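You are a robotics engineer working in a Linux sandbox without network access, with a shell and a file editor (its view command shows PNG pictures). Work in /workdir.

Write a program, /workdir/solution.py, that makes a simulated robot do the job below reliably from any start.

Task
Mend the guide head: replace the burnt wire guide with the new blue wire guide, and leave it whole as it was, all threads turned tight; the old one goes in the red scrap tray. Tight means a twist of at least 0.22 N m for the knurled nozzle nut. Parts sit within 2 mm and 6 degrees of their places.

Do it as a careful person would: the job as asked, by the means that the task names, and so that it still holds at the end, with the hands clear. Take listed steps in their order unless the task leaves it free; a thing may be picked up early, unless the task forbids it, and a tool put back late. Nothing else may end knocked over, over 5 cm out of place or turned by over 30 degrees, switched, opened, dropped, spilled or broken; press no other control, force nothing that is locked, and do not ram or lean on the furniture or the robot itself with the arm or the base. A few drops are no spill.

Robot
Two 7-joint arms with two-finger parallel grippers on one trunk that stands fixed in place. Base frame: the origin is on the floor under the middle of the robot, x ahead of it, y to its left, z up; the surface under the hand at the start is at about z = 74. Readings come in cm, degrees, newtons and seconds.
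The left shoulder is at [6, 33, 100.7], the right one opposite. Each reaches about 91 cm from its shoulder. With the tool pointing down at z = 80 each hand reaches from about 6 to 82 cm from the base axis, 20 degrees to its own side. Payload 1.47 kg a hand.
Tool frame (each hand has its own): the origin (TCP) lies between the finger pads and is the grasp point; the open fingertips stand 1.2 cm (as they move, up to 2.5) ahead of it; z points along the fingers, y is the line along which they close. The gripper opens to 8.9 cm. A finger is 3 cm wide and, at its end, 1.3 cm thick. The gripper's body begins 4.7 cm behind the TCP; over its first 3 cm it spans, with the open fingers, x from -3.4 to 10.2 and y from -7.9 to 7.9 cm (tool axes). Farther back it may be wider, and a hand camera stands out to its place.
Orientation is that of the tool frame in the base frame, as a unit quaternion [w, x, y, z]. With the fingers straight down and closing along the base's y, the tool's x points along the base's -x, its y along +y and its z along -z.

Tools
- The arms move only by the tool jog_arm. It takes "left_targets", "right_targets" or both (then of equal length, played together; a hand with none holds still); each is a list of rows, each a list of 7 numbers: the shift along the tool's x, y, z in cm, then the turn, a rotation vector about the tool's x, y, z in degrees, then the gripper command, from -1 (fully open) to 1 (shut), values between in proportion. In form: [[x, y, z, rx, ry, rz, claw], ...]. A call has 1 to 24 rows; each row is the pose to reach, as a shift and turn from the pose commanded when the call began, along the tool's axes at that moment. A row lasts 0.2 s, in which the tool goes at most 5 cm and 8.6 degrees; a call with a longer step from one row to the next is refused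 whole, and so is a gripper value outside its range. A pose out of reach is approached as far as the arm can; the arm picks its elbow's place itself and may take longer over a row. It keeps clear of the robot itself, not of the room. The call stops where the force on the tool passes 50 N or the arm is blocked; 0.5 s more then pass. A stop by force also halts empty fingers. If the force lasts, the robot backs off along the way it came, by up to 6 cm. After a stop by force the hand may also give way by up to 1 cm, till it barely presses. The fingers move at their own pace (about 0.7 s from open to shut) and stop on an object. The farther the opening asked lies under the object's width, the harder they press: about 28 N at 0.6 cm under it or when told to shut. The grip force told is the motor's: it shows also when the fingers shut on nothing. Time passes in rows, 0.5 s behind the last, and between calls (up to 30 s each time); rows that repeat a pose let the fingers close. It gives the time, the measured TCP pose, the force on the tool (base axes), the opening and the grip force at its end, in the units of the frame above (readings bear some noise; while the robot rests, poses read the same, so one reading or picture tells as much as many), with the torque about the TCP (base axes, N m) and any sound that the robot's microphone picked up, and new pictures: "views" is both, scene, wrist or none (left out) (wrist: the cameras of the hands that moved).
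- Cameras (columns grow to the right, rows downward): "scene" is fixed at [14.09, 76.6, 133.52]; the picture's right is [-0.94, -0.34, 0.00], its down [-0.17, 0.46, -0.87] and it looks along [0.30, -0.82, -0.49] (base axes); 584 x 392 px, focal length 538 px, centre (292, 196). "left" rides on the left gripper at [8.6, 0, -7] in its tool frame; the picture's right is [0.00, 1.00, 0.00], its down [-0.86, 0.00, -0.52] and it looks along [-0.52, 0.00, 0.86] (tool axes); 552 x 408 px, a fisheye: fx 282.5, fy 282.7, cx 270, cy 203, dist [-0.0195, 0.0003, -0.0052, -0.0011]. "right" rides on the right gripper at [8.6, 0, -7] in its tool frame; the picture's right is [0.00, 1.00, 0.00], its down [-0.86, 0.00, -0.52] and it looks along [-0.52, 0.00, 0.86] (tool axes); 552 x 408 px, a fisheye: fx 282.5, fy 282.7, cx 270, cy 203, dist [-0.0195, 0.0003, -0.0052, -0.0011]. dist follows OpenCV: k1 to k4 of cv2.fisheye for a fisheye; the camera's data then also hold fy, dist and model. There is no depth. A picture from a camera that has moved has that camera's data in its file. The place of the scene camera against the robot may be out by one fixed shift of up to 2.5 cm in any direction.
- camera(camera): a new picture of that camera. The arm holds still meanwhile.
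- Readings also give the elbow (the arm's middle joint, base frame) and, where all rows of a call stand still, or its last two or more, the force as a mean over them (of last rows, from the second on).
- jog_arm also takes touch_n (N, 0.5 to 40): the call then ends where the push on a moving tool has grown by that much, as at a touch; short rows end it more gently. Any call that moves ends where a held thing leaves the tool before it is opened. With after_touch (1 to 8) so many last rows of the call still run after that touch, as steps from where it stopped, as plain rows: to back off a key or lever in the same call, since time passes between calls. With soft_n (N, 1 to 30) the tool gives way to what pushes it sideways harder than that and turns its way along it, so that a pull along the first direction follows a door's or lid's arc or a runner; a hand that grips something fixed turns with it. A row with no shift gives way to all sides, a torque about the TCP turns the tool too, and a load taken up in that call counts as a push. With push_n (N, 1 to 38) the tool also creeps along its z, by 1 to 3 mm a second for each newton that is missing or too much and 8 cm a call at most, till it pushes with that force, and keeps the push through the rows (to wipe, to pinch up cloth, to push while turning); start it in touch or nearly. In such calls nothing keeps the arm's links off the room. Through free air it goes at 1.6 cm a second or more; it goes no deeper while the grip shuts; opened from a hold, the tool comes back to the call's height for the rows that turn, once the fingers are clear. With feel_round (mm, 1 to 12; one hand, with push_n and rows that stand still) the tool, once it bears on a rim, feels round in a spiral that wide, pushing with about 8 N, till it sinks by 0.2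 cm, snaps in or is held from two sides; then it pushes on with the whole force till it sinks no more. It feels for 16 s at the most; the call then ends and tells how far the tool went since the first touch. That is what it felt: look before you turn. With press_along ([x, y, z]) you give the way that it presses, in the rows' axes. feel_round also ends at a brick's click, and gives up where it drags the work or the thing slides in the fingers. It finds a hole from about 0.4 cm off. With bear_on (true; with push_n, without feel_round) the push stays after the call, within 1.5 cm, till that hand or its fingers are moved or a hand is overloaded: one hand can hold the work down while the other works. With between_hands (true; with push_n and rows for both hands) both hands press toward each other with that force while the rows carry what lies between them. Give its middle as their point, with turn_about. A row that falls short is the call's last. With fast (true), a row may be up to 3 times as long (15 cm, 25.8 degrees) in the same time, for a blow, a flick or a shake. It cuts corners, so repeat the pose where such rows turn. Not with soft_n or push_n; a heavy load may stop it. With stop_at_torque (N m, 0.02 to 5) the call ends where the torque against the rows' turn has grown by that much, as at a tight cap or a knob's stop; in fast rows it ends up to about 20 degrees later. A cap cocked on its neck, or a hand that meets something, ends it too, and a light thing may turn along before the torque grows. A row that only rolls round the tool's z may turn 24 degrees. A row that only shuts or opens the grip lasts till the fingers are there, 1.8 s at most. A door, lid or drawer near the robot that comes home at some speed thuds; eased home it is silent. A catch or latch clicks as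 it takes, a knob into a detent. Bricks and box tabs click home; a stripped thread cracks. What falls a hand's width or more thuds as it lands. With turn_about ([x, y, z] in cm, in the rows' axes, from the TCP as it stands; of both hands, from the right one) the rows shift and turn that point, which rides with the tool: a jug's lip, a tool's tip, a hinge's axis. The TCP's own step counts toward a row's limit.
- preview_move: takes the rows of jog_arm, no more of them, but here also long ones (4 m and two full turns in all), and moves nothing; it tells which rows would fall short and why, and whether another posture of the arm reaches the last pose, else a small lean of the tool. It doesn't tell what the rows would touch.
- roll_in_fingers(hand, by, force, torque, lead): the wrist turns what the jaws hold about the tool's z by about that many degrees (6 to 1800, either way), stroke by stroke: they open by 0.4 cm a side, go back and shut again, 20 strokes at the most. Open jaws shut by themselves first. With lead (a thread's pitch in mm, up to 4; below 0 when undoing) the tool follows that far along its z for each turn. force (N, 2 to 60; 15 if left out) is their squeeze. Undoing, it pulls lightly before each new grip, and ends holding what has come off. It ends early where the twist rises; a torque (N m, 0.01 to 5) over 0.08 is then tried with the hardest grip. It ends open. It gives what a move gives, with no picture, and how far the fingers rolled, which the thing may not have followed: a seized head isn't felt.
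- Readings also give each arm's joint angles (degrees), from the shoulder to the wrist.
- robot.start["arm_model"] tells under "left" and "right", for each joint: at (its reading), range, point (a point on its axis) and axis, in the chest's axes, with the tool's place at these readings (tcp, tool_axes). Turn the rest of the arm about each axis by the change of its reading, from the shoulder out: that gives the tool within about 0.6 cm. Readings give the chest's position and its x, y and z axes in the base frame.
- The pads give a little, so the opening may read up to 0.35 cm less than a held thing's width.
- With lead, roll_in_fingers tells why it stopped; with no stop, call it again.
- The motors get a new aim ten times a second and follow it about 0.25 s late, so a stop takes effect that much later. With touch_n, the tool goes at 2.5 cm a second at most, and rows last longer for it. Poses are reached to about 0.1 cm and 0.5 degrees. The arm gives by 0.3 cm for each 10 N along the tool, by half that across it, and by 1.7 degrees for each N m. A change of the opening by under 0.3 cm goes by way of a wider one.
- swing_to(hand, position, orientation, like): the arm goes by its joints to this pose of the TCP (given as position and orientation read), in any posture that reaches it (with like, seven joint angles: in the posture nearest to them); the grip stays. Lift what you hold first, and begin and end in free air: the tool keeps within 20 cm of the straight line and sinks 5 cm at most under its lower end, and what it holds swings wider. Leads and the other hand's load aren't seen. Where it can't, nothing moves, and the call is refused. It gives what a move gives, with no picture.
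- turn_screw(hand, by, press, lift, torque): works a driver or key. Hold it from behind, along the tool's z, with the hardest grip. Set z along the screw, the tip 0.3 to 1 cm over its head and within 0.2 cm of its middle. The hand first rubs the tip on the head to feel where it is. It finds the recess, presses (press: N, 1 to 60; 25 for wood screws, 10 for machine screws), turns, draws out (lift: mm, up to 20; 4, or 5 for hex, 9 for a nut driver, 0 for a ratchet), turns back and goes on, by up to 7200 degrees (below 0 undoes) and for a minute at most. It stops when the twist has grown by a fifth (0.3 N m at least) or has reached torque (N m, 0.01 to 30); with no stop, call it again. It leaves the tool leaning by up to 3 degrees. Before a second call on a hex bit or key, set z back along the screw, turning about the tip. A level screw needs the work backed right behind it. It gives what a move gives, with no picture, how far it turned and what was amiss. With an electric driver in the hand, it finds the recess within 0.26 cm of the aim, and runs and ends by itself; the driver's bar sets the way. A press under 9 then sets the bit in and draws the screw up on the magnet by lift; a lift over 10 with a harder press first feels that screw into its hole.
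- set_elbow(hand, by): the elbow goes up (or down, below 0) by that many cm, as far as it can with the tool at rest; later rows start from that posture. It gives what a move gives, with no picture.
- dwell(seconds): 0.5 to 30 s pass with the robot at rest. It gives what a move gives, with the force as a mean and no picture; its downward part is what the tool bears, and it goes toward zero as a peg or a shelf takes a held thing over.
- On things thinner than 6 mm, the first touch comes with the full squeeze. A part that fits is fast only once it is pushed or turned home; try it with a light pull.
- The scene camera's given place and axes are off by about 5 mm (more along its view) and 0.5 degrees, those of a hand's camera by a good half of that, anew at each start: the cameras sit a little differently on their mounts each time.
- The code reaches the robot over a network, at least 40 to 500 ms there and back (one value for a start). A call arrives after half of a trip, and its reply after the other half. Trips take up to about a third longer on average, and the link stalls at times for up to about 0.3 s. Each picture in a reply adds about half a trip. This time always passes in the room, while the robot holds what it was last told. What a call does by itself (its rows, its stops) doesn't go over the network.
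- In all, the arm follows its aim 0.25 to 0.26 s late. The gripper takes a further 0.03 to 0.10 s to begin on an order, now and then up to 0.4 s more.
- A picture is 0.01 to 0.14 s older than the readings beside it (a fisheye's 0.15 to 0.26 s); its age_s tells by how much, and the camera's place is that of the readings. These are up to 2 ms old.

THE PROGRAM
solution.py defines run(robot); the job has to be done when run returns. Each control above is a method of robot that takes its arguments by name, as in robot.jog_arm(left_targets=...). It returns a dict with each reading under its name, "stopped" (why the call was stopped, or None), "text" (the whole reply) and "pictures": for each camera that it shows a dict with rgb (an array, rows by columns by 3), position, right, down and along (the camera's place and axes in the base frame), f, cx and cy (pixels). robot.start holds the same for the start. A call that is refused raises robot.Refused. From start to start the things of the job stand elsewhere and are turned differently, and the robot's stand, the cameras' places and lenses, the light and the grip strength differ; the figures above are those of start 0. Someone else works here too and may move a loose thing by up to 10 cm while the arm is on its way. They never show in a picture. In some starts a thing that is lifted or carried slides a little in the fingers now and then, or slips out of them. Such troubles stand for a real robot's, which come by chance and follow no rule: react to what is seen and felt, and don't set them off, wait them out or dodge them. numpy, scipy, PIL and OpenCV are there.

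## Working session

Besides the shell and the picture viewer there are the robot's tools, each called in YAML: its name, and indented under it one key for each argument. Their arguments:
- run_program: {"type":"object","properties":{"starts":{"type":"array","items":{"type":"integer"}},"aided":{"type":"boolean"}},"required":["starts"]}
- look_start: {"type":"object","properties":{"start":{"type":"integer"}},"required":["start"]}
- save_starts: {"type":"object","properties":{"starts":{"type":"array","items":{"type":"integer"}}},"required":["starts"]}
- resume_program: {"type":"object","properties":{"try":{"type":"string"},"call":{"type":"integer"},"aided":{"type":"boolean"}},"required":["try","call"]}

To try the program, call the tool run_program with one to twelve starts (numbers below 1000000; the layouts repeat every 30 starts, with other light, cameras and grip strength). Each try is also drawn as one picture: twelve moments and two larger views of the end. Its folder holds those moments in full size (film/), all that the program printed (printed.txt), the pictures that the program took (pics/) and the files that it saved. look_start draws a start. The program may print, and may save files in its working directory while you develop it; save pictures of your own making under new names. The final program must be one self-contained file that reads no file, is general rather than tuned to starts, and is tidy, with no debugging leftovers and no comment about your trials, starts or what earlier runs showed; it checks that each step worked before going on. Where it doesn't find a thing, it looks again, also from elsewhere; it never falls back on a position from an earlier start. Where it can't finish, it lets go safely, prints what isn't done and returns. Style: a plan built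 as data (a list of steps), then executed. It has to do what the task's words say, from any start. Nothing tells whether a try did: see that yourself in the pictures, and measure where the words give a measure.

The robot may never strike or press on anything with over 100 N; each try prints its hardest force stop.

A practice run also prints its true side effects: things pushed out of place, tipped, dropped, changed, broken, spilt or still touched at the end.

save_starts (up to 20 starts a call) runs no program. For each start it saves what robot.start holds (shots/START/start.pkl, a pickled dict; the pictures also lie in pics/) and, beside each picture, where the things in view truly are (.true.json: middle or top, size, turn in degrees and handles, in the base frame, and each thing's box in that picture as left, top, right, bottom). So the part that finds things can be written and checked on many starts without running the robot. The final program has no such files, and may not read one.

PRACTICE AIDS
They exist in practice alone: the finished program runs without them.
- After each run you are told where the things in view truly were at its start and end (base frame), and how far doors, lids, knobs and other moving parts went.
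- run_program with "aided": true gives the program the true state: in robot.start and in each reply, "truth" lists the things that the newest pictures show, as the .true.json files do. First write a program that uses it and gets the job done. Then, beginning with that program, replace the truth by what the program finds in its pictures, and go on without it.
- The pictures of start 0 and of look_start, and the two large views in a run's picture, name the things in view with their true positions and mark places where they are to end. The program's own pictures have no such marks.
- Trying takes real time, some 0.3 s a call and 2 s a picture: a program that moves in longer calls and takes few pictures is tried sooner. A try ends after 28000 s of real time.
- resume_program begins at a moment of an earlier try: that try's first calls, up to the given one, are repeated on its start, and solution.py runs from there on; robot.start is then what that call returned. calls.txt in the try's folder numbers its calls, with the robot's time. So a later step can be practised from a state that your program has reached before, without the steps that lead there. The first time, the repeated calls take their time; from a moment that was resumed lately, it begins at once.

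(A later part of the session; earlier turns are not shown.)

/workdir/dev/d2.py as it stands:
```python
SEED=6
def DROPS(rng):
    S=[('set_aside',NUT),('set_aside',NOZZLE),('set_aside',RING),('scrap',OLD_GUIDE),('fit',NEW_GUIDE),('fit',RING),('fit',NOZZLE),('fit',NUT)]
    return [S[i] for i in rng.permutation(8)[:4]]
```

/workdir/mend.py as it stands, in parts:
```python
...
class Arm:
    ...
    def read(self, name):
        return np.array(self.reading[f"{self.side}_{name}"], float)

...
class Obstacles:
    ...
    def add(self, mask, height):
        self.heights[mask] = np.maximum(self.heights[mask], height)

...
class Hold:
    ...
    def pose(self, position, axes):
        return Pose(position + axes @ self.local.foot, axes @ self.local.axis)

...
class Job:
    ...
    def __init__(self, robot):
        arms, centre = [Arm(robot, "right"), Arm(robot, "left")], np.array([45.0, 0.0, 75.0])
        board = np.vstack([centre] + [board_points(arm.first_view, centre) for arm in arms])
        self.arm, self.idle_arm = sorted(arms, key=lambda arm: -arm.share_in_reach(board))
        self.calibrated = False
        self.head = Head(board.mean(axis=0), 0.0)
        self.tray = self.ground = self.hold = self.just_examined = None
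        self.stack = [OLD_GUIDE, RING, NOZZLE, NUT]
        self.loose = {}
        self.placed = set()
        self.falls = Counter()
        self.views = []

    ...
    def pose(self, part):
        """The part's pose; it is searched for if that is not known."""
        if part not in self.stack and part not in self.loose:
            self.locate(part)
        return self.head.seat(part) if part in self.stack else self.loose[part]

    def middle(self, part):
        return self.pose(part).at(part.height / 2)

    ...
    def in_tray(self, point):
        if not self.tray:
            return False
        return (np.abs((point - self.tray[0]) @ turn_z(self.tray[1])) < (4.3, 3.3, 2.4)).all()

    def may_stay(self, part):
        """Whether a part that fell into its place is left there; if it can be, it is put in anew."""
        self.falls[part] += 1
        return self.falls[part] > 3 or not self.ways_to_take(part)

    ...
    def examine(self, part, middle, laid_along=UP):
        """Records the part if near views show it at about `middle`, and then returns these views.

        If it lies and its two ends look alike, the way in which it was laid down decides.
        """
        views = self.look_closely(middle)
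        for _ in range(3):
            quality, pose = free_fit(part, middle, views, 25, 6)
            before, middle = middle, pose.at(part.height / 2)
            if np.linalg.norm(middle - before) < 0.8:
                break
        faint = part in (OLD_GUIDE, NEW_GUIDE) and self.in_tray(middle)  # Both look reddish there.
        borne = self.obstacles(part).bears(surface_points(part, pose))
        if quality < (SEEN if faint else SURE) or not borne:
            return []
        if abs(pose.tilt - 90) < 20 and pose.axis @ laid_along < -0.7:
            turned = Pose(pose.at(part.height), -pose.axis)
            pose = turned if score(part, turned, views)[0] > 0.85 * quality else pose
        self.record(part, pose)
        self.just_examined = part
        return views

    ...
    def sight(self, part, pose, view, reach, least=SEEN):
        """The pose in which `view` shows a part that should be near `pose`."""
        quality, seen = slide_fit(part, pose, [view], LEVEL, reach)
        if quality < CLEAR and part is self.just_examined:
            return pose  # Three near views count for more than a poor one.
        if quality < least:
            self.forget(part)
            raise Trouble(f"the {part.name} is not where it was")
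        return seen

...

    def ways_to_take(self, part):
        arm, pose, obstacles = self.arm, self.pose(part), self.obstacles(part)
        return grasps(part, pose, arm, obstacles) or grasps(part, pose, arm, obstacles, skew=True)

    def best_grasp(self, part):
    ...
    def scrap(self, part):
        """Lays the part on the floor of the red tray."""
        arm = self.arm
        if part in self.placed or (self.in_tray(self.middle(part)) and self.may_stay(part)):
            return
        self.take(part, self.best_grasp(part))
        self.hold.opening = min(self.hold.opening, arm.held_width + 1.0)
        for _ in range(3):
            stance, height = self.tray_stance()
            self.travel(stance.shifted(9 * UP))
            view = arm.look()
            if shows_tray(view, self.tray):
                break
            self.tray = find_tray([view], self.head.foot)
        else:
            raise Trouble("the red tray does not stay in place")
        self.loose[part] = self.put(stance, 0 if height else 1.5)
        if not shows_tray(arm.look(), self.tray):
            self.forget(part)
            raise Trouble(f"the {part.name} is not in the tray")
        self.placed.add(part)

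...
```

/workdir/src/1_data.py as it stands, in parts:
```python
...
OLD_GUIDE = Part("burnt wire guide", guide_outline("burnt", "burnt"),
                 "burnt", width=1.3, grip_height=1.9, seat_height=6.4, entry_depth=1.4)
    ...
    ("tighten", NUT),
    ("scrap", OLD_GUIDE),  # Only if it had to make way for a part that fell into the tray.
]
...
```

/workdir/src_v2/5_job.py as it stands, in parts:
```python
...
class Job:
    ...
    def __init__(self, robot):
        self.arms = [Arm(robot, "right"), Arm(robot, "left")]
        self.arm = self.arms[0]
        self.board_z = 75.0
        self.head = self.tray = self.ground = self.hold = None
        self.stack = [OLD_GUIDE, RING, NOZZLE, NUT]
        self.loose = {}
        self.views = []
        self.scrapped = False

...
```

run_program:
  starts: [15,1,10,16]
  aided: true

```text
start 15: the program ran to its end; ended at 1683 s after 981 calls; force stops 0; side effects: none; picture: runs/036_start15/film.png
truly, at the start (base frame, cm): blue wire guide middle [38.3, -13.0, 76.4], turned 5.0 degrees; jet nozzle middle [33.0, 8.0, 85.3], turned -90.0 degrees; knurled nozzle nut middle [33.0, 8.0, 83.3], turned -90.0 degrees; red scrap tray top [34.8, -4.8, 75.4], turned -175.0 degrees; guide head middle [33.0, 8.0, 78.9], turned -90.0 degrees; red scrap tray middle [34.8, -4.8, 76.2], turned -175.0 degrees; guide kit board middle [37.0, 8.0, 75.4], turned -90.0 degrees; guide head leaflet middle [70.8, 15.1, 87.3], turned -92.0 degrees
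truly, at the end (base frame, cm): blue wire guide middle [33.0, 8.0, 82.8], turned 21.0 degrees; jet nozzle middle [33.0, 8.0, 85.3], turned -90.0 degrees; knurled nozzle nut middle [33.0, 8.0, 83.3], turned 29.0 degrees; burnt wire guide middle [32.5, -6.6, 76.4], turned 126.0 degrees; red scrap tray top [34.8, -4.8, 75.4], turned -175.0 degrees; guide head middle [33.0, 8.0, 78.9], turned -91.0 degrees; guide kit board middle [37.0, 8.0, 75.4], turned -90.0 degrees; red scrap tray middle [34.8, -4.8, 76.2], turned -175.0 degrees; guide head leaflet middle [70.8, 15.1, 87.3], turned -92.0 degrees
truly, parts that move: brown mailer left inner wall turns from 90 (shut) to 0 (open) degrees: 0 at the start, 0 to 0 on the way, 0 at the end; brown mailer left wall top turns from 90 (shut) to 0 (open) degrees: 0 at the start, 0 to 0 on the way, 0 at the end; brown mailer left outer wall turns from 90 (shut) to 0 (open) degrees: -0 at the start, -0 to -0 on the way, -0 at the end; brown mailer left back ear turns from 90 (shut) to 0 (open) degrees: 0 at the start, 0 to 0 on the way, 0 at the end
set aside retaining ring: the part left the fingers
fit blue wire guide: dev drop
fit retaining ring: dev drop
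fit retaining ring: the fingers touched something beside the retaining ring
fit retaining ring: the fingers touched something beside the retaining ring
fit retaining ring: the fingers touched something beside the retaining ring
fit retaining ring: the part left the fingers
The nut bears 0.34 N m.
Done: the new guide is in the head and the burnt one in the tray.

start 1: the program ran to its end; ended at 1594 s after 975 calls; force stops 0; side effects: none; picture: runs/036_start1/film.png
truly, at the start (base frame, cm): blue wire guide middle [51.5, -5.4, 76.4], turned 108.0 degrees; jet nozzle middle [33.0, 8.0, 85.3], turned -90.0 degrees; knurled nozzle nut middle [33.0, 8.0, 83.3], turned -90.0 degrees; red scrap tray top [34.2, -5.9, 75.4], turned 75.0 degrees; guide head middle [33.0, 8.0, 78.9], turned -90.0 degrees; red scrap tray middle [34.2, -5.9, 76.2], turned 75.0 degrees; guide kit board middle [37.0, 8.0, 75.4], turned -90.0 degrees; guide head leaflet middle [69.7, 17.8, 87.3], turned -97.0 degrees; red parts case middle [43.0, -40.5, 74.8], turned 7.0 degrees; blue parts case middle [29.0, -41.0, 74.8], turned -8.0 degrees
truly, at the end (base frame, cm): blue wire guide middle [33.0, 8.1, 82.8], turned 24.0 degrees; jet nozzle middle [33.0, 8.1, 85.3], turned -16.0 degrees; knurled nozzle nut middle [33.0, 8.1, 83.3], turned 29.0 degrees; burnt wire guide middle [34.1, -6.0, 76.8], turned -132.0 degrees; red scrap tray top [34.2, -5.9, 75.4], turned 75.0 degrees; red scrap tray middle [34.2, -5.9, 76.2], turned 75.0 degrees; guide head middle [33.0, 8.1, 78.9], turned -91.0 degrees; guide kit board middle [37.0, 8.0, 75.4], turned -90.0 degrees; blue parts case middle [29.0, -41.0, 74.8], turned -8.0 degrees; red parts case middle [43.0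, -40.5, 74.8], turned 7.0 degrees
fit blue wire guide: dev drop
fit retaining ring: dev drop
The nut bears 0.32 N m.
Done: the new guide is in the head and the burnt one in the tray.

start 10: the program ran to its end; ended at 1491 s after 846 calls; force stops 0; side effects: none; picture: runs/036_start10/film.png
truly, at the start (base frame, cm): blue wire guide middle [38.4, -5.8, 76.4], turned -107.0 degrees; jet nozzle middle [33.0, 8.0, 85.3], turned -90.0 degrees; knurled nozzle nut middle [33.0, 8.0, 83.3], turned -90.0 degrees; red scrap tray top [31.0, -9.0, 75.4], turned -90.0 degrees; red scrap tray middle [31.0, -9.0, 76.2], turned -90.0 degrees; guide head middle [33.0, 8.0, 78.9], turned -90.0 degrees; guide kit board middle [37.0, 8.0, 75.4], turned -90.0 degrees
truly, at the end (base frame, cm): blue wire guide middle [33.0, 7.9, 82.8], turned -153.0 degrees; jet nozzle middle [33.0, 7.9, 85.3], turned -90.0 degrees; knurled nozzle nut middle [33.0, 8.0, 83.3], turned 35.0 degrees; burnt wire guide middle [32.6, -8.2, 76.4], turned -78.0 degrees; red scrap tray top [31.1, -9.1, 75.4], turned -90.0 degrees; guide head middle [33.0, 8.0, 78.9], turned -91.0 degrees; guide kit board middle [37.0, 8.0, 75.4], turned -90.0 degrees; red scrap tray middle [31.1, -9.1, 76.2], turned -90.0 degrees; guide head leaflet middle [71.7, 11.7, 87.3], turned -84.0 degrees
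truly, parts that move: brown mailer left inner wall turns from 90 (shut) to 0 (open) degrees: 0 at the start, 0 to 0 on the way, 0 at the end; brown mailer left wall top turns from 90 (shut) to 0 (open) degrees: 0 at the start, 0 to 0 on the way, 0 at the end
fit blue wire guide: dev drop
fit nozzle nut: dev drop
The nut bears 0.31 N m.
Done: the new guide is in the head and the burnt one in the tray.

start 16: the program ran to its end; ended at 1861 s after 858 calls; force stops 0; side effects: none; picture: runs/036_start16/film.png
truly, at the start (base frame, cm): blue wire guide middle [37.4, 22.5, 76.4], turned -109.0 degrees; jet nozzle middle [38.0, 13.0, 85.3], turned -90.0 degrees; knurled nozzle nut middle [38.0, 13.0, 83.3], turned -90.0 degrees; red scrap tray top [37.9, -1.6, 75.4], turned 45.0 degrees; red scrap tray middle [37.9, -1.6, 76.2], turned 45.0 degrees; guide head middle [38.0, 13.0, 78.9], turned -90.0 degrees; guide kit board middle [42.0, 13.0, 75.4], turned -90.0 degrees
truly, at the end (base frame, cm): jet nozzle middle [38.0, 13.0, 85.3], turned -83.0 degrees; knurled nozzle nut middle [38.0, 13.0, 83.3], turned 104.0 degrees; burnt wire guide middle [37.9, -1.9, 76.8], turned 47.0 degrees; red scrap tray top [37.9, -1.6, 75.4], turned 45.0 degrees; red scrap tray middle [37.9, -1.6, 76.2], turned 45.0 degrees; guide head middle [38.0, 13.0, 78.9], turned -90.0 degrees; guide kit board middle [42.0, 13.0, 75.4], turned -90.0 degrees; brown mailer left front ear middle [30.1, -55.0, 74.1], turned to -0.0 degrees (shut 90.0, open 0.0); brown mailer left wall top middle [38.1, -50.8, 74.1], turned to 0.0 degrees (shut 90.0, open 0.0); brown mailer left outer wall middle [38.1, -54.0, 74.1], turned to -0.0 degrees (shut 90.0, open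 0.0); brown mailer left inner wall middle [38.1, -47.6, 74.1], turned to 0.0 degrees (shut 90.0, open 0.0); brown mailer front wall middle [30.0, -66.0, 74.1], turned to -0.0 degrees (shut 90.0, open 0.0); blue parts case middle [34.0, -36.0, 74.8], turned -8.0 degrees; brown mailer middle [38.1, -66.0, 74.1], turned -90.0 degrees; brown mailer left back ear middle [46.1, -55.0, 74.1], turned to 0.0 degrees (shut 90.0, open 0.0); red parts case middle [48.0, -35.5, 74.8], turned 7.0 degrees
truly, parts that move: brown mailer left front ear turns from 90 (shut) to 0 (open) degrees: -0 at the start, -0 to -0 on the way, -0 at the end; brown mailer left wall top turns from 90 (shut) to 0 (open) degrees: 0 at the start, 0 to 0 on the way, 0 at the end; brown mailer left outer wall turns from 90 (shut) to 0 (open) degrees: -0 at the start, -0 to -0 on the way, -0 at the end; brown mailer left inner wall turns from 90 (shut) to 0 (open) degrees: 0 at the start, 0 to 0 on the way, 0 at the end; brown mailer front wall turns from 90 (shut) to 0 (open) degrees: -0 at the start, -0 to -0 on the way, -0 at the end; brown mailer left back ear turns from 90 (shut) to 0 (open) degrees: 0 at the start, 0 to 0 on the way, 0 at the end; brown mailer back wall turns from 90 (shut) to 0 (open) degrees: -0 at the start, -0 to -0 on the way, -0 at the end; brown mailer right front ear turns from 90 (shut) to 0 (open) degrees: -0 at the start, -0 to -0 on the way, -0 at the end
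fit blue wire guide: dev drop
fit retaining ring: dev drop
fit retaining ring: the part left the fingers
The nut bears 0.30 N m.
Done: the new guide is in the head and the burnt one in the tray.
```

```bash
cd /workdir; for s in 15 1 10 16; do echo == $s; grep -e DRAG -e DROP -e ">>" -e "  take" -e "free 25" -e " scrap " runs/036_start$s/out.txt | sed -n '/DROP blue/,$p' | awk '!/free 25/{print substr($0,1,120)} /free 25/{print substr($0,1,62)}' | uniq -f1 | head -42; done | grep -v "cost -[23]" | head -100
```

```text
== 15
   DROP blue wire guide [31.62 -3.25 85.93]
>> fit blue wire guide: dev drop
    [258] free 25 q 0.60 at [31.66 -2.92 76.8 ] tilt 1 err [-0
    [298] free 25 q 0.69 at [26.13 19.44 76.42] tilt 0 err [0.
   DROP retaining ring [36.31 -3.   84.11]
>> fit retaining ring: dev drop
    [383] free 25 q 0.69 at [37.54 -2.53 75.95] tilt 178 err [
   DRAG? 383 retaining ring [37.54 -2.53 75.95]
   DRAG True 394
    [420] free 25 q 0.75 at [35.49 -4.56 75.92] tilt 180 err [
>> fit retaining ring: the fingers touched something beside the retaining ring
    [454] free 25 q 0.73 at [35.48 -4.56 75.93] tilt 179 err [
>> fit retaining ring: the fingers touched something beside the retaining ring
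    [490] free 25 q 0.74 at [35.49 -4.57 75.93] tilt 179 err [
>> fit retaining ring: the fingers touched something beside the retaining ring
    [524] free 25 q 0.72 at [35.5  -4.54 75.93] tilt 180 err [
    [567] free 25 q 0.73 at [ 40.07 -13.12  76.57] tilt 91 err
    [567] free 25 q 0.73 at [ 40.07 -13.12  76.55] tilt 91 err
>> fit retaining ring: the part left the fingers
    [609] free 25 q 0.73 at [ 37.49 -13.11  76.62] tilt 92 err
    [650] free 25 q 1.00 at [ 40.16 -14.88  75.52] tilt 1 err 
>> The nut bears 0.34 N m.
[978] t 1678.50 scrap right burnt wire guide
>> Done: the new guide is in the head and the burnt one in the tray.
== 1
   DROP blue wire guide [33.59 -2.64 85.8 ]
>> fit blue wire guide: dev drop
    [240] free 25 q 0.33 at [36.97 -4.55 76.4 ] tilt 107 err [
    [240] free 25 q 0.33 at [36.97 -4.55 76.4 ] tilt 108 err [
    [278] free 25 q 0.73 at [26.33 19.52 76.41] tilt 0 err [0.
   DRAG? 278 blue wire guide [36.97 -4.55 76.4 ]
   DRAG True 292
    [318] free 25 q 0.39 at [33.51 -6.68 76.39] tilt 76 err [ 
    [353] free 25 q 0.72 at [47.9   0.91 76.43] tilt 0 err [-0
   DROP retaining ring [33.3  -3.6  84.28]
>> fit retaining ring: dev drop
    [437] free 25 q 0.80 at [33.47 -3.27 75.93] tilt 1 err [-0
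   DRAG? 437 retaining ring [33.47 -3.27 75.93]
   DRAG True 446
    [472] free 25 q 0.82 at [34.31 -6.59 75.92] tilt 1 err [0.
    [504] free 25 q 0.99 at [44.06 17.02 75.52] tilt 1 err [-0
>> The nut bears 0.32 N m.
[946] t 1541.30 scrap right burnt wire guide
>> Done: the new guide is in the head and the burnt one in the tray.
== 10
   DROP blue wire guide [29.57 -7.24 85.81]
>> fit blue wire guide: dev drop
    [233] free 25 q 0.63 at [29.56 -7.08 76.85] tilt 0 err [0.
    [270] free 25 q 0.70 at [26.21 19.43 76.42] tilt 1 err [0.
   DROP nozzle nut [ 29.65 -10.87  84.36]
>> fit nozzle nut: dev drop
    [442] free 25 q 0.44 at [ 30.64 -11.1   77.54] tilt 90 err
   DRAG? 442 nozzle nut [ 30.64 -11.1   77.54]
   DRAG True 452
    [481] free 25 q 0.47 at [ 31.25 -11.26  77.68] tilt 90 err
    [525] free 25 q 0.63 at [44.98 11.24 76.23] tilt 179 err [
    [525] free 25 q 0.63 at [45.   11.25 76.23] tilt 179 err [
    [563] free 25 q 0.76 at [44.47 11.87 77.29] tilt 91 err [-
    [602] free 25 q 0.81 at [44.43 11.91 76.25] tilt 1 err [ 0
    [602] free 25 q 0.81 at [44.42 11.91 76.26] tilt 1 err [ 0
>> The nut bears 0.31 N m.
[843] t 1485.90 scrap right burnt wire guide
>> Done: the new guide is in the head and the burnt one in the tray.
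== 16
   DROP blue wire guide [41.17 -0.5  86.04]
>> fit blue wire guide: dev drop
    [223] free 25 q 0.17 at [ 38.41 -32.71  77.84] tilt 176 er
    [223] free 25 q 0.17 at [ 38.42 -32.7   77.95] tilt 177 er
    [239] free 25 q 0.34 at [ 30.87 -33.92  74.97] tilt 166 er
    [239] free 25 q 0.34 at [ 30.84 -34.16  74.66] tilt 159 er
    [271] free 25 q 0.24 at [ 33.35 -34.25  75.39] tilt 147 er
    [271] free 25 q 0.24 at [ 33.36 -34.23  75.34] tilt 148 er
    [283] free 25 q 0.16 at [ 35.8  -33.15  78.01] tilt 117 er
    [283] free 25 q 0.21 at [ 36.69 -33.98  76.51] tilt 128 er
    [283] free 25 q 0.34 at [ 37.53 -34.74  75.2 ] tilt 128 er
    [295] free 25 q 0.35 at [39.78 -2.81 76.42] tilt 107 err [
    [333] free 25 q 0.49 at [47.6   6.46 76.04] tilt 76 err [ 
    [369] free 25 q 0.68 at [48.79 33.48 76.46] tilt 1 err [-0
   DROP retaining ring [35.73 -2.4  84.13]
>> fit retaining ring: dev drop
    [454] free 25 q 0.72 at [35.03 -2.79 76.01] tilt 179 err [
>> fit retaining ring: the part left the fingers
   DRAG? 496 retaining ring [35.03 -2.79 76.01]
   DRAG True 508
    [538] free 25 q 0.79 at [38.23 -2.03 75.96] tilt 180 err [
    [578] free 25 q 0.72 at [47.94 30.61 76.58] tilt 90 err [ 
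    [578] free 25 q 0.72 at [47.94 30.62 76.58] tilt 90 err [ 
    [616] free 25 q 1.07 at [47.02 30.1  75.56] tilt 0 err [0.
    [616] free 25 q 1.07 at [47.02 30.1  75.56] tilt 1 err [ 0
>> The nut bears 0.30 N m.
[799] t 1725.60 scrap left burnt wire guide
    [826] free 25 q 0.76 at [40.65 25.86 76.48] tilt 0 err [-0
>> Done: the new guide is in the head and the burnt one in the tray.
```

```bash
cd /workdir; python3 - <<'E'
def sub(f,a,b):
    s=open(f).read(); assert s.count(a)==1,(f,a,s.count(a)); open(f,'w').write(s.replace(a,b))
D='src/1_data.py'; M='src/4_map.py'; J='src/5_job.py'
sub(J,"        if part in self.placed or (self.in_tray(self.middle(part)) and self.may_stay(part)):","        if self.in_tray(self.middle(part)) and (part in self.placed or self.may_stay(part)):")
sub(J,"self.tray = self.ground = self.hold = self.just_examined = None","self.tray = self.ground = self.hold = None")
sub(J,"        self.placed = set()\n","        self.just_examined = set()\n        self.placed = set()\n")
sub(J,"        self.just_examined = None\n","        self.just_examined.clear()\n")
sub(J,"        self.just_examined = part\n","        self.just_examined.add(part)\n")
sub(J,"part is self.just_examined","part in self.just_examined")
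sub(J,'''    def ways_to_take(self, part):
''','''    def ways_to_take(self, part):
        if self.in_tray(self.middle(part)):
            self.pose(OLD_GUIDE)  # It may lie there too, so its place has to be known.
''')
sub(D,"  # Only if it had to make way for a part that fell into the tray.","  # Again, only if it has had to make way for a part that fell into the tray.")
E
sed -i 's/^SEED=.*/SEED=7/' dev/d2.py; src/build.sh dev/harness.py dev/drops.py dev/d2.py; awk 'length>108' mend.py
```

```text
(no output)
```

run_program:
  starts: [22,19,28,11,3,14]
  aided: true

```text
start 22: the program ran to its end; ended at 1815 s after 841 calls; force stops 0; side effects: none; picture: runs/037_start22/film.png
truly, at the start (base frame, cm): blue wire guide middle [55.9, -8.4, 76.4], turned -80.0 degrees; jet nozzle middle [38.0, 3.0, 85.3], turned -90.0 degrees; knurled nozzle nut middle [38.0, 3.0, 83.3], turned -90.0 degrees; red scrap tray top [45.5, -18.0, 75.4], turned -7.0 degrees; guide head middle [38.0, 3.0, 78.9], turned -90.0 degrees; guide kit board middle [42.0, 3.0, 75.4], turned -90.0 degrees; red scrap tray middle [45.5, -18.0, 76.2], turned -7.0 degrees; guide head leaflet middle [71.1, -4.7, 87.3], turned -92.0 degrees; red parts case middle [48.0, -45.5, 74.8], turned 7.0 degrees; blue parts case middle [34.0, -46.0, 74.8], turned -8.0 degrees
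truly, at the end (base frame, cm): jet nozzle middle [37.9, 3.0, 85.3], turned -170.0 degrees; knurled nozzle nut middle [37.9, 3.0, 83.3], turned -132.0 degrees; burnt wire guide middle [45.7, -18.1, 76.8], turned -27.0 degrees; red scrap tray top [45.5, -18.0, 75.4], turned -7.0 degrees; guide head middle [37.9, 3.0, 78.9], turned -90.0 degrees; guide kit board middle [42.0, 3.0, 75.4], turned -90.0 degrees; red scrap tray middle [45.5, -18.0, 76.2], turned -7.0 degrees; blue parts case middle [34.0, -46.0, 74.8], turned -8.0 degrees; guide head leaflet middle [71.1, -4.7, 87.3], turned -92.0 degrees; brown mailer left inner wall middle [38.1, -57.6, 74.1], turned to 0.0 degrees (shut 90.0, open 0.0); brown mailer left front ear middle [30.1, -65.0, 74.1], turned to -0.0 degrees (shut 90.0, open 0.0); brown mailer left wall top middle [38.1, -60.7, 74.1], turned to 0.0 degrees (shut 90.0, open 0.0); brown mailer left outer wall middle [38.1, -64.0, 74.1], turned to -0.0 degrees (shut 90.0, open 0.0); red parts case middle [48.0, -45.5, 74.8], turned 7.0 degrees; brown mailer left back ear middle [46.1, -64.9, 74.1], turned to 0.0 degrees (shut 90.0, open 0.0); brown mailer front wall middle [30.0, -76.0, 74.1], turned to -0.0 degrees (shut 90.0, open 0.0)
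truly, parts that move: brown mailer left inner wall turns from 90 (shut) to 0 (open) degrees: 0 at the start, 0 to 0 on the way, 0 at the end; brown mailer left front ear turns from 90 (shut) to 0 (open) degrees: -0 at the start, -0 to -0 on the way, -0 at the end; brown mailer left wall top turns from 90 (shut) to 0 (open) degrees: 0 at the start, 0 to 0 on the way, 0 at the end; brown mailer left outer wall turns from 90 (shut) to 0 (open) degrees: -0 at the start, -0 to -0 on the way, -0 at the end; brown mailer left back ear turns from 90 (shut) to 0 (open) degrees: 0 at the start, 0 to 0 on the way, 0 at the end; brown mailer front wall turns from 90 (shut) to 0 (open) degrees: -0 at the start, -0 to -0 on the way, -0 at the end
set aside retaining ring: the part left the fingers
fit retaining ring: the part left the fingers
fit jet nozzle: the part left the fingers
fit nozzle nut: the part left the fingers
The nut bears 0.30 N m.
Done: the new guide is in the head and the burnt one in the tray.

start 19: the program ran to its end; ended at 2260 s after 1117 calls; force stops 0; side effects: none; picture: runs/037_start19/film.png
truly, at the start (base frame, cm): blue wire guide middle [45.9, -17.1, 76.4], turned 167.0 degrees; jet nozzle middle [38.0, 3.0, 85.3], turned -90.0 degrees; knurled nozzle nut middle [38.0, 3.0, 83.3], turned -90.0 degrees; red scrap tray top [36.0, -14.0, 75.4], turned -90.0 degrees; red scrap tray middle [36.0, -14.0, 76.2], turned -90.0 degrees; guide head middle [38.0, 3.0, 78.9], turned -90.0 degrees; guide kit board middle [42.0, 3.0, 75.4], turned -90.0 degrees; red parts case middle [48.0, -45.5, 74.8], turned 7.0 degrees; blue parts case middle [34.0, -46.0, 74.8], turned -8.0 degrees; guide head leaflet middle [74.0,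 -2.1, 87.3], turned -89.0 degrees
truly, at the end (base frame, cm): jet nozzle middle [38.0, 2.9, 85.3], turned -95.0 degrees; knurled nozzle nut middle [38.0, 2.9, 83.3], turned -92.0 degrees; burnt wire guide middle [36.1, -14.2, 76.8], turned -104.0 degrees; red scrap tray top [36.0, -14.0, 75.4], turned -90.0 degrees; guide head middle [38.0, 2.9, 78.9], turned -92.0 degrees; guide kit board middle [42.0, 3.0, 75.4], turned -90.0 degrees; red scrap tray middle [36.0, -14.0, 76.2], turned -90.0 degrees; blue parts case middle [34.0, -46.0, 74.8], turned -8.0 degrees; brown mailer left inner wall middle [38.1, -57.6, 74.1], turned to 0.0 degrees (shut 90.0, open 0.0); brown mailer left front ear middle [30.1, -65.0, 74.1], turned to -0.0 degrees (shut 90.0, open 0.0); brown mailer left wall top middle [38.1, -60.7, 74.1], turned to 0.0 degrees (shut 90.0, open 0.0); guide head leaflet middle [74.0, -2.1, 87.3], turned -89.0 degrees; brown mailer left outer wall middle [38.1, -64.0, 74.1], turned to -0.0 degrees (shut 90.0, open 0.0); red parts case middle [48.0, -45.5, 74.8], turned 7.0 degrees; brown mailer left back ear middle [46.1, -64.9, 74.1], turned to 0.0 degrees (shut 90.0, open 0.0); brown mailer front wall middle [30.0, -76.0, 74.1], turned to -0.0 degrees (shut 90.0, open 0.0)
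truly, parts that move: brown mailer left inner wall turns from 90 (shut) to 0 (open) degrees: 0 at the start, 0 to 0 on the way, 0 at the end; brown mailer left front ear turns from 90 (shut) to 0 (open) degrees: -0 at the start, -0 to -0 on the way, -0 at the end; brown mailer left wall top turns from 90 (shut) to 0 (open) degrees: 0 at the start, 0 to 0 on the way, 0 at the end; brown mailer left outer wall turns from 90 (shut) to 0 (open) degrees: -0 at the start, -0 to -0 on the way, -0 at the end; brown mailer left back ear turns from 90 (shut) to 0 (open) degrees: 0 at the start, 0 to 0 on the way, 0 at the end; brown mailer front wall turns from 90 (shut) to 0 (open) degrees: -0 at the start, -0 to -0 on the way, -0 at the end
set aside nozzle nut: the part left the fingers
set aside nozzle nut: the nut is back on its thread
set aside retaining ring: the part left the fingers
fit blue wire guide: the blue wire guide is not where it was
fit blue wire guide: the part left the fingers
fit retaining ring: the part left the fingers
The nut bears 0.32 N m.
Done: the new guide is in the head and the burnt one in the tray.

start 28: the program ran to its end; ended at 3165 s after 1521 calls; force stops 0; side effects: guide nut was dropped, not set down; guide ring was dropped, not set down; picture: runs/037_start28/film.png
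truly, at the start (base frame, cm): blue wire guide middle [41.5, -5.4, 76.4], turned -84.0 degrees; jet nozzle middle [33.0, -2.0, 85.3], turned -90.0 degrees; knurled nozzle nut middle [33.0, -2.0, 83.3], turned -90.0 degrees; red scrap tray top [53.9, -16.7, 75.1], turned -77.0 degrees; guide head middle [33.0, -2.0, 78.9], turned -90.0 degrees; red scrap tray middle [54.1, -16.7, 76.0], turned -77.0 degrees; guide kit board middle [37.0, -2.0, 75.4], turned -90.0 degrees; guide head leaflet middle [70.8, -14.2, 87.3], turned -88.0 degrees; red parts case middle [43.0, -50.5, 74.8], turned 7.0 degrees
truly, at the end (base frame, cm): blue wire guide middle [33.0, -1.9, 82.8], turned -74.0 degrees; jet nozzle middle [33.0, -2.0, 85.3], turned -56.0 degrees; knurled nozzle nut middle [33.0, -2.0, 83.3], turned 10.0 degrees; burnt wire guide middle [54.4, -16.1, 76.5], turned -104.0 degrees; red scrap tray top [54.1, -16.7, 75.1], turned -78.0 degrees; guide head leaflet middle [70.8, -14.2, 87.3], turned -88.0 degrees; red scrap tray middle [54.2, -16.7, 75.9], turned -78.0 degrees; guide kit board middle [37.0, -2.0, 75.4], turned -90.0 degrees; guide head middle [33.0, -2.0, 78.9], turned -90.0 degrees; red parts case middle [43.0, -50.5, 74.8], turned 7.0 degrees
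truly, parts that move: brown mailer left inner wall turns from 90 (shut) to 0 (open) degrees: 0 at the start, 0 to 0 on the way, 0 at the end; brown mailer left lid wing turns from 90 (shut) to 0 (open) degrees: 0 at the start, 0 to 0 on the way, 0 at the end; brown mailer lid turns from 90 (shut) to 0 (open) degrees: -0 at the start, -0 to -0 on the way, -0 at the end; brown mailer tuck flap turns from 90 (shut) to 0 (open) degrees: -0 at the start, -0 to -0 on the way, -0 at the end; brown mailer left wall top turns from 90 (shut) to 0 (open) degrees: 0 at the start, 0 to 0 on the way, 0 at the end; brown mailer left back ear turns from 90 (shut) to 0 (open) degrees: 0 at the start, 0 to 0 on the way, 0 at the end; brown mailer left outer wall turns from 90 (shut) to 0 (open) degrees: -0 at the start, -0 to -0 on the way, -0 at the end; brown mailer left front ear turns from 90 (shut) to 0 (open) degrees: -0 at the start, -0 to -0 on the way, -0 at the end
set aside nozzle nut: the part left the fingers
set aside jet nozzle: the part left the fingers
set aside retaining ring: the part left the fingers
fit retaining ring: the part left the fingers
fit jet nozzle: the part left the fingers
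fit nozzle nut: the part left the fingers
The nut bears 0.32 N m.
scrap burnt wire guide: the burnt wire guide is not in sight
scrap burnt wire guide: the burnt wire guide is not in sight
scrap burnt wire guide: the burnt wire guide is not in sight
Done: the new guide is in the head and the burnt one in the tray.

start 11: the program ran to its end; ended at 1468 s after 920 calls; force stops 0; side effects: none; picture: runs/037_start11/film.png
truly, at the start (base frame, cm): blue wire guide middle [47.0, -10.8, 76.4], turned -144.0 degrees; jet nozzle middle [33.0, 8.0, 85.3], turned -90.0 degrees; knurled nozzle nut middle [33.0, 8.0, 83.3], turned -90.0 degrees; red scrap tray top [34.4, -9.0, 75.4], turned 168.0 degrees; red scrap tray middle [34.4, -9.0, 76.2], turned 168.0 degrees; guide head middle [33.0, 8.0, 78.9], turned -90.0 degrees; guide head leaflet middle [68.4, -1.7, 87.3], turned -96.0 degrees; red parts case middle [43.0, -40.5, 74.8], turned 7.0 degrees; guide kit board middle [37.0, 8.0, 75.4], turned -90.0 degrees; blue parts case middle [29.0, -41.0, 74.8], turned -8.0 degrees
truly, at the end (base frame, cm): blue wire guide middle [33.0, 7.9, 82.8], turned -118.0 degrees; jet nozzle middle [33.0, 7.9, 85.3], turned -163.0 degrees; knurled nozzle nut middle [33.0, 7.9, 83.3], turned 37.0 degrees; burnt wire guide middle [34.4, -9.1, 76.4], turned 177.0 degrees; red scrap tray top [34.4, -9.0, 75.4], turned 168.0 degrees; red scrap tray middle [34.4, -9.0, 76.2], turned 168.0 degrees; guide head middle [33.0, 7.9, 78.9], turned -92.0 degrees; guide kit board middle [37.0, 8.0, 75.4], turned -90.0 degrees; guide head leaflet middle [68.4, -1.7, 87.3], turned -96.0 degrees; blue parts case middle [29.0, -41.0, 74.8], turned -8.0 degrees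; red parts case middle [43.0, -40.5, 74.8], turned 7.0 degrees
truly, parts that move: brown mailer left inner wall turns from 90 (shut) to 0 (open) degrees: 0 at the start, 0 to 0 on the way, 0 at the end
set aside nozzle nut: the part left the fingers
set aside retaining ring: the part left the fingers
scrap burnt wire guide: the part left the fingers
fit jet nozzle: the part left the fingers
The nut bears 0.33 N m.
Done: the new guide is in the head and the burnt one in the tray.

start 3: the program ran to its end; ended at 1877 s after 905 calls; force stops 0; side effects: none; picture: runs/037_start3/film.png
truly, at the start (base frame, cm): blue wire guide middle [68.6, 3.1, 76.4], turned -23.0 degrees; jet nozzle middle [67.2, -6.4, 85.3], turned -45.0 degrees; knurled nozzle nut middle [67.2, -6.4, 83.3], turned -45.0 degrees; red scrap tray top [81.7, 2.0, 75.4], turned -57.0 degrees
truly, at the end (base frame, cm): retaining ring middle [67.1, -6.3, 83.3], turned 122.0 degrees; jet nozzle middle [67.1, -6.5, 85.3], turned -44.0 degrees; knurled nozzle nut middle [71.5, -0.4, 76.3], turned -158.0 degrees; burnt wire guide middle [83.5, 2.8, 76.4], turned -85.0 degrees; red scrap tray top [81.7, 2.0, 75.4], turned -57.0 degrees; guide head middle [67.2, -6.4, 78.9], turned -45.0 degrees; guide kit board middle [70.0, -3.5, 75.4], turned -45.0 degrees; red scrap tray middle [81.7, 2.0, 76.2], turned -57.0 degrees; guide head leaflet middle [101.5, 16.3, 87.3], turned -53.0 degrees
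survey: the head is out of reach
set aside retaining ring: the part left the fingers
scrap burnt wire guide: the part left the fingers
fit blue wire guide: the part left the fingers
fit retaining ring: the part left the fingers
fit nozzle nut: the part left the fingers
fit nozzle nut: the fingers cannot get at the nozzle nut
fit nozzle nut: the head is out of reach
fit nozzle nut: the fingers cannot get at the nozzle nut
fit nozzle nut: the head is out of reach
fit nozzle nut: the fingers cannot get at the nozzle nut
fit nozzle nut: the head is out of reach
fit nozzle nut: the fingers cannot get at the nozzle nut
fit nozzle nut: the head is out of reach
fit nozzle nut: the fingers cannot get at the nozzle nut
fit nozzle nut: the head is out of reach
fit nozzle nut: the fingers cannot get at the nozzle nut
fit nozzle nut: the head is out of reach
fit nozzle nut: the fingers cannot get at the nozzle nut
fit nozzle nut: the head is out of reach
fit nozzle nut: the fingers cannot get at the nozzle nut
Not done: fit nozzle nut; tighten nozzle nut; scrap burnt wire guide

start 14: the program ran to its end; ended at 1627 s after 951 calls; force stops 0; side effects: none; picture: runs/037_start14/film.png
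truly, at the start (base frame, cm): blue wire guide middle [45.8, 5.8, 76.4], turned -39.0 degrees; jet nozzle middle [38.0, 8.0, 85.3], turned -90.0 degrees; knurled nozzle nut middle [38.0, 8.0, 83.3], turned -90.0 degrees; red scrap tray top [46.6, -15.6, 75.4], turned -145.0 degrees; guide head middle [38.0, 8.0, 78.9], turned -90.0 degrees; red scrap tray middle [46.6, -15.6, 76.2], turned -145.0 degrees; guide kit board middle [42.0, 8.0, 75.4], turned -90.0 degrees
truly, at the end (base frame, cm): jet nozzle middle [38.1, 7.9, 85.3], turned -108.0 degrees; knurled nozzle nut middle [38.1, 7.9, 83.3], turned -153.0 degrees; burnt wire guide middle [46.5, -15.8, 76.8], turned 19.0 degrees; red scrap tray top [46.6, -15.6, 75.4], turned -145.0 degrees; guide head middle [38.1, 7.9, 78.9], turned -91.0 degrees; guide kit board middle [42.0, 8.0, 75.4], turned -90.0 degrees; red scrap tray middle [46.6, -15.6, 76.2], turned -145.0 degrees; brown mailer left front ear middle [30.1, -60.0, 74.1], turned to -0.0 degrees (shut 90.0, open 0.0); blue parts case middle [34.0, -41.0, 74.8], turned -8.0 degrees; brown mailer left inner wall middle [38.1, -52.6, 74.1], turned to 0.0 degrees (shut 90.0, open 0.0); guide head leaflet middle [72.7, 4.0, 87.3], turned -88.0 degrees; brown mailer left wall top middle [38.1, -55.8, 74.1], turned to 0.0 degrees (shut 90.0, open 0.0); brown mailer left outer wall middle [38.1, -59.0, 74.1], turned to -0.0 degrees (shut 90.0, open 0.0); brown mailer front wall middle [30.0, -71.0, 74.1], turned to -0.0 degrees (shut 90.0, open 0.0); brown mailer left back ear middle [46.1, -60.0, 74.1], turned to 0.0 degrees (shut 90.0, open 0.0); brown mailer middle [38.1, -71.0, 74.1], turned -90.0 degrees
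truly, parts that move: brown mailer left front ear turns from 90 (shut) to 0 (open) degrees: -0 at the start, -0 to -0 on the way, -0 at the end; brown mailer left inner wall turns from 90 (shut) to 0 (open) degrees: 0 at the start, 0 to 0 on the way, 0 at the end; brown mailer left wall top turns from 90 (shut) to 0 (open) degrees: 0 at the start, 0 to 0 on the way, 0 at the end; brown mailer left outer wall turns from 90 (shut) to 0 (open) degrees: -0 at the start, -0 to -0 on the way, -0 at the end; brown mailer front wall turns from 90 (shut) to 0 (open) degrees: -0 at the start, -0 to -0 on the way, -0 at the end; brown mailer left back ear turns from 90 (shut) to 0 (open) degrees: 0 at the start, 0 to 0 on the way, 0 at the end
set aside jet nozzle: the part left the fingers
set aside retaining ring: the part left the fingers
fit retaining ring: the part left the fingers
fit jet nozzle: the part left the fingers
The nut bears 0.35 N m.
Done: the new guide is in the head and the burnt one in the tray.
```

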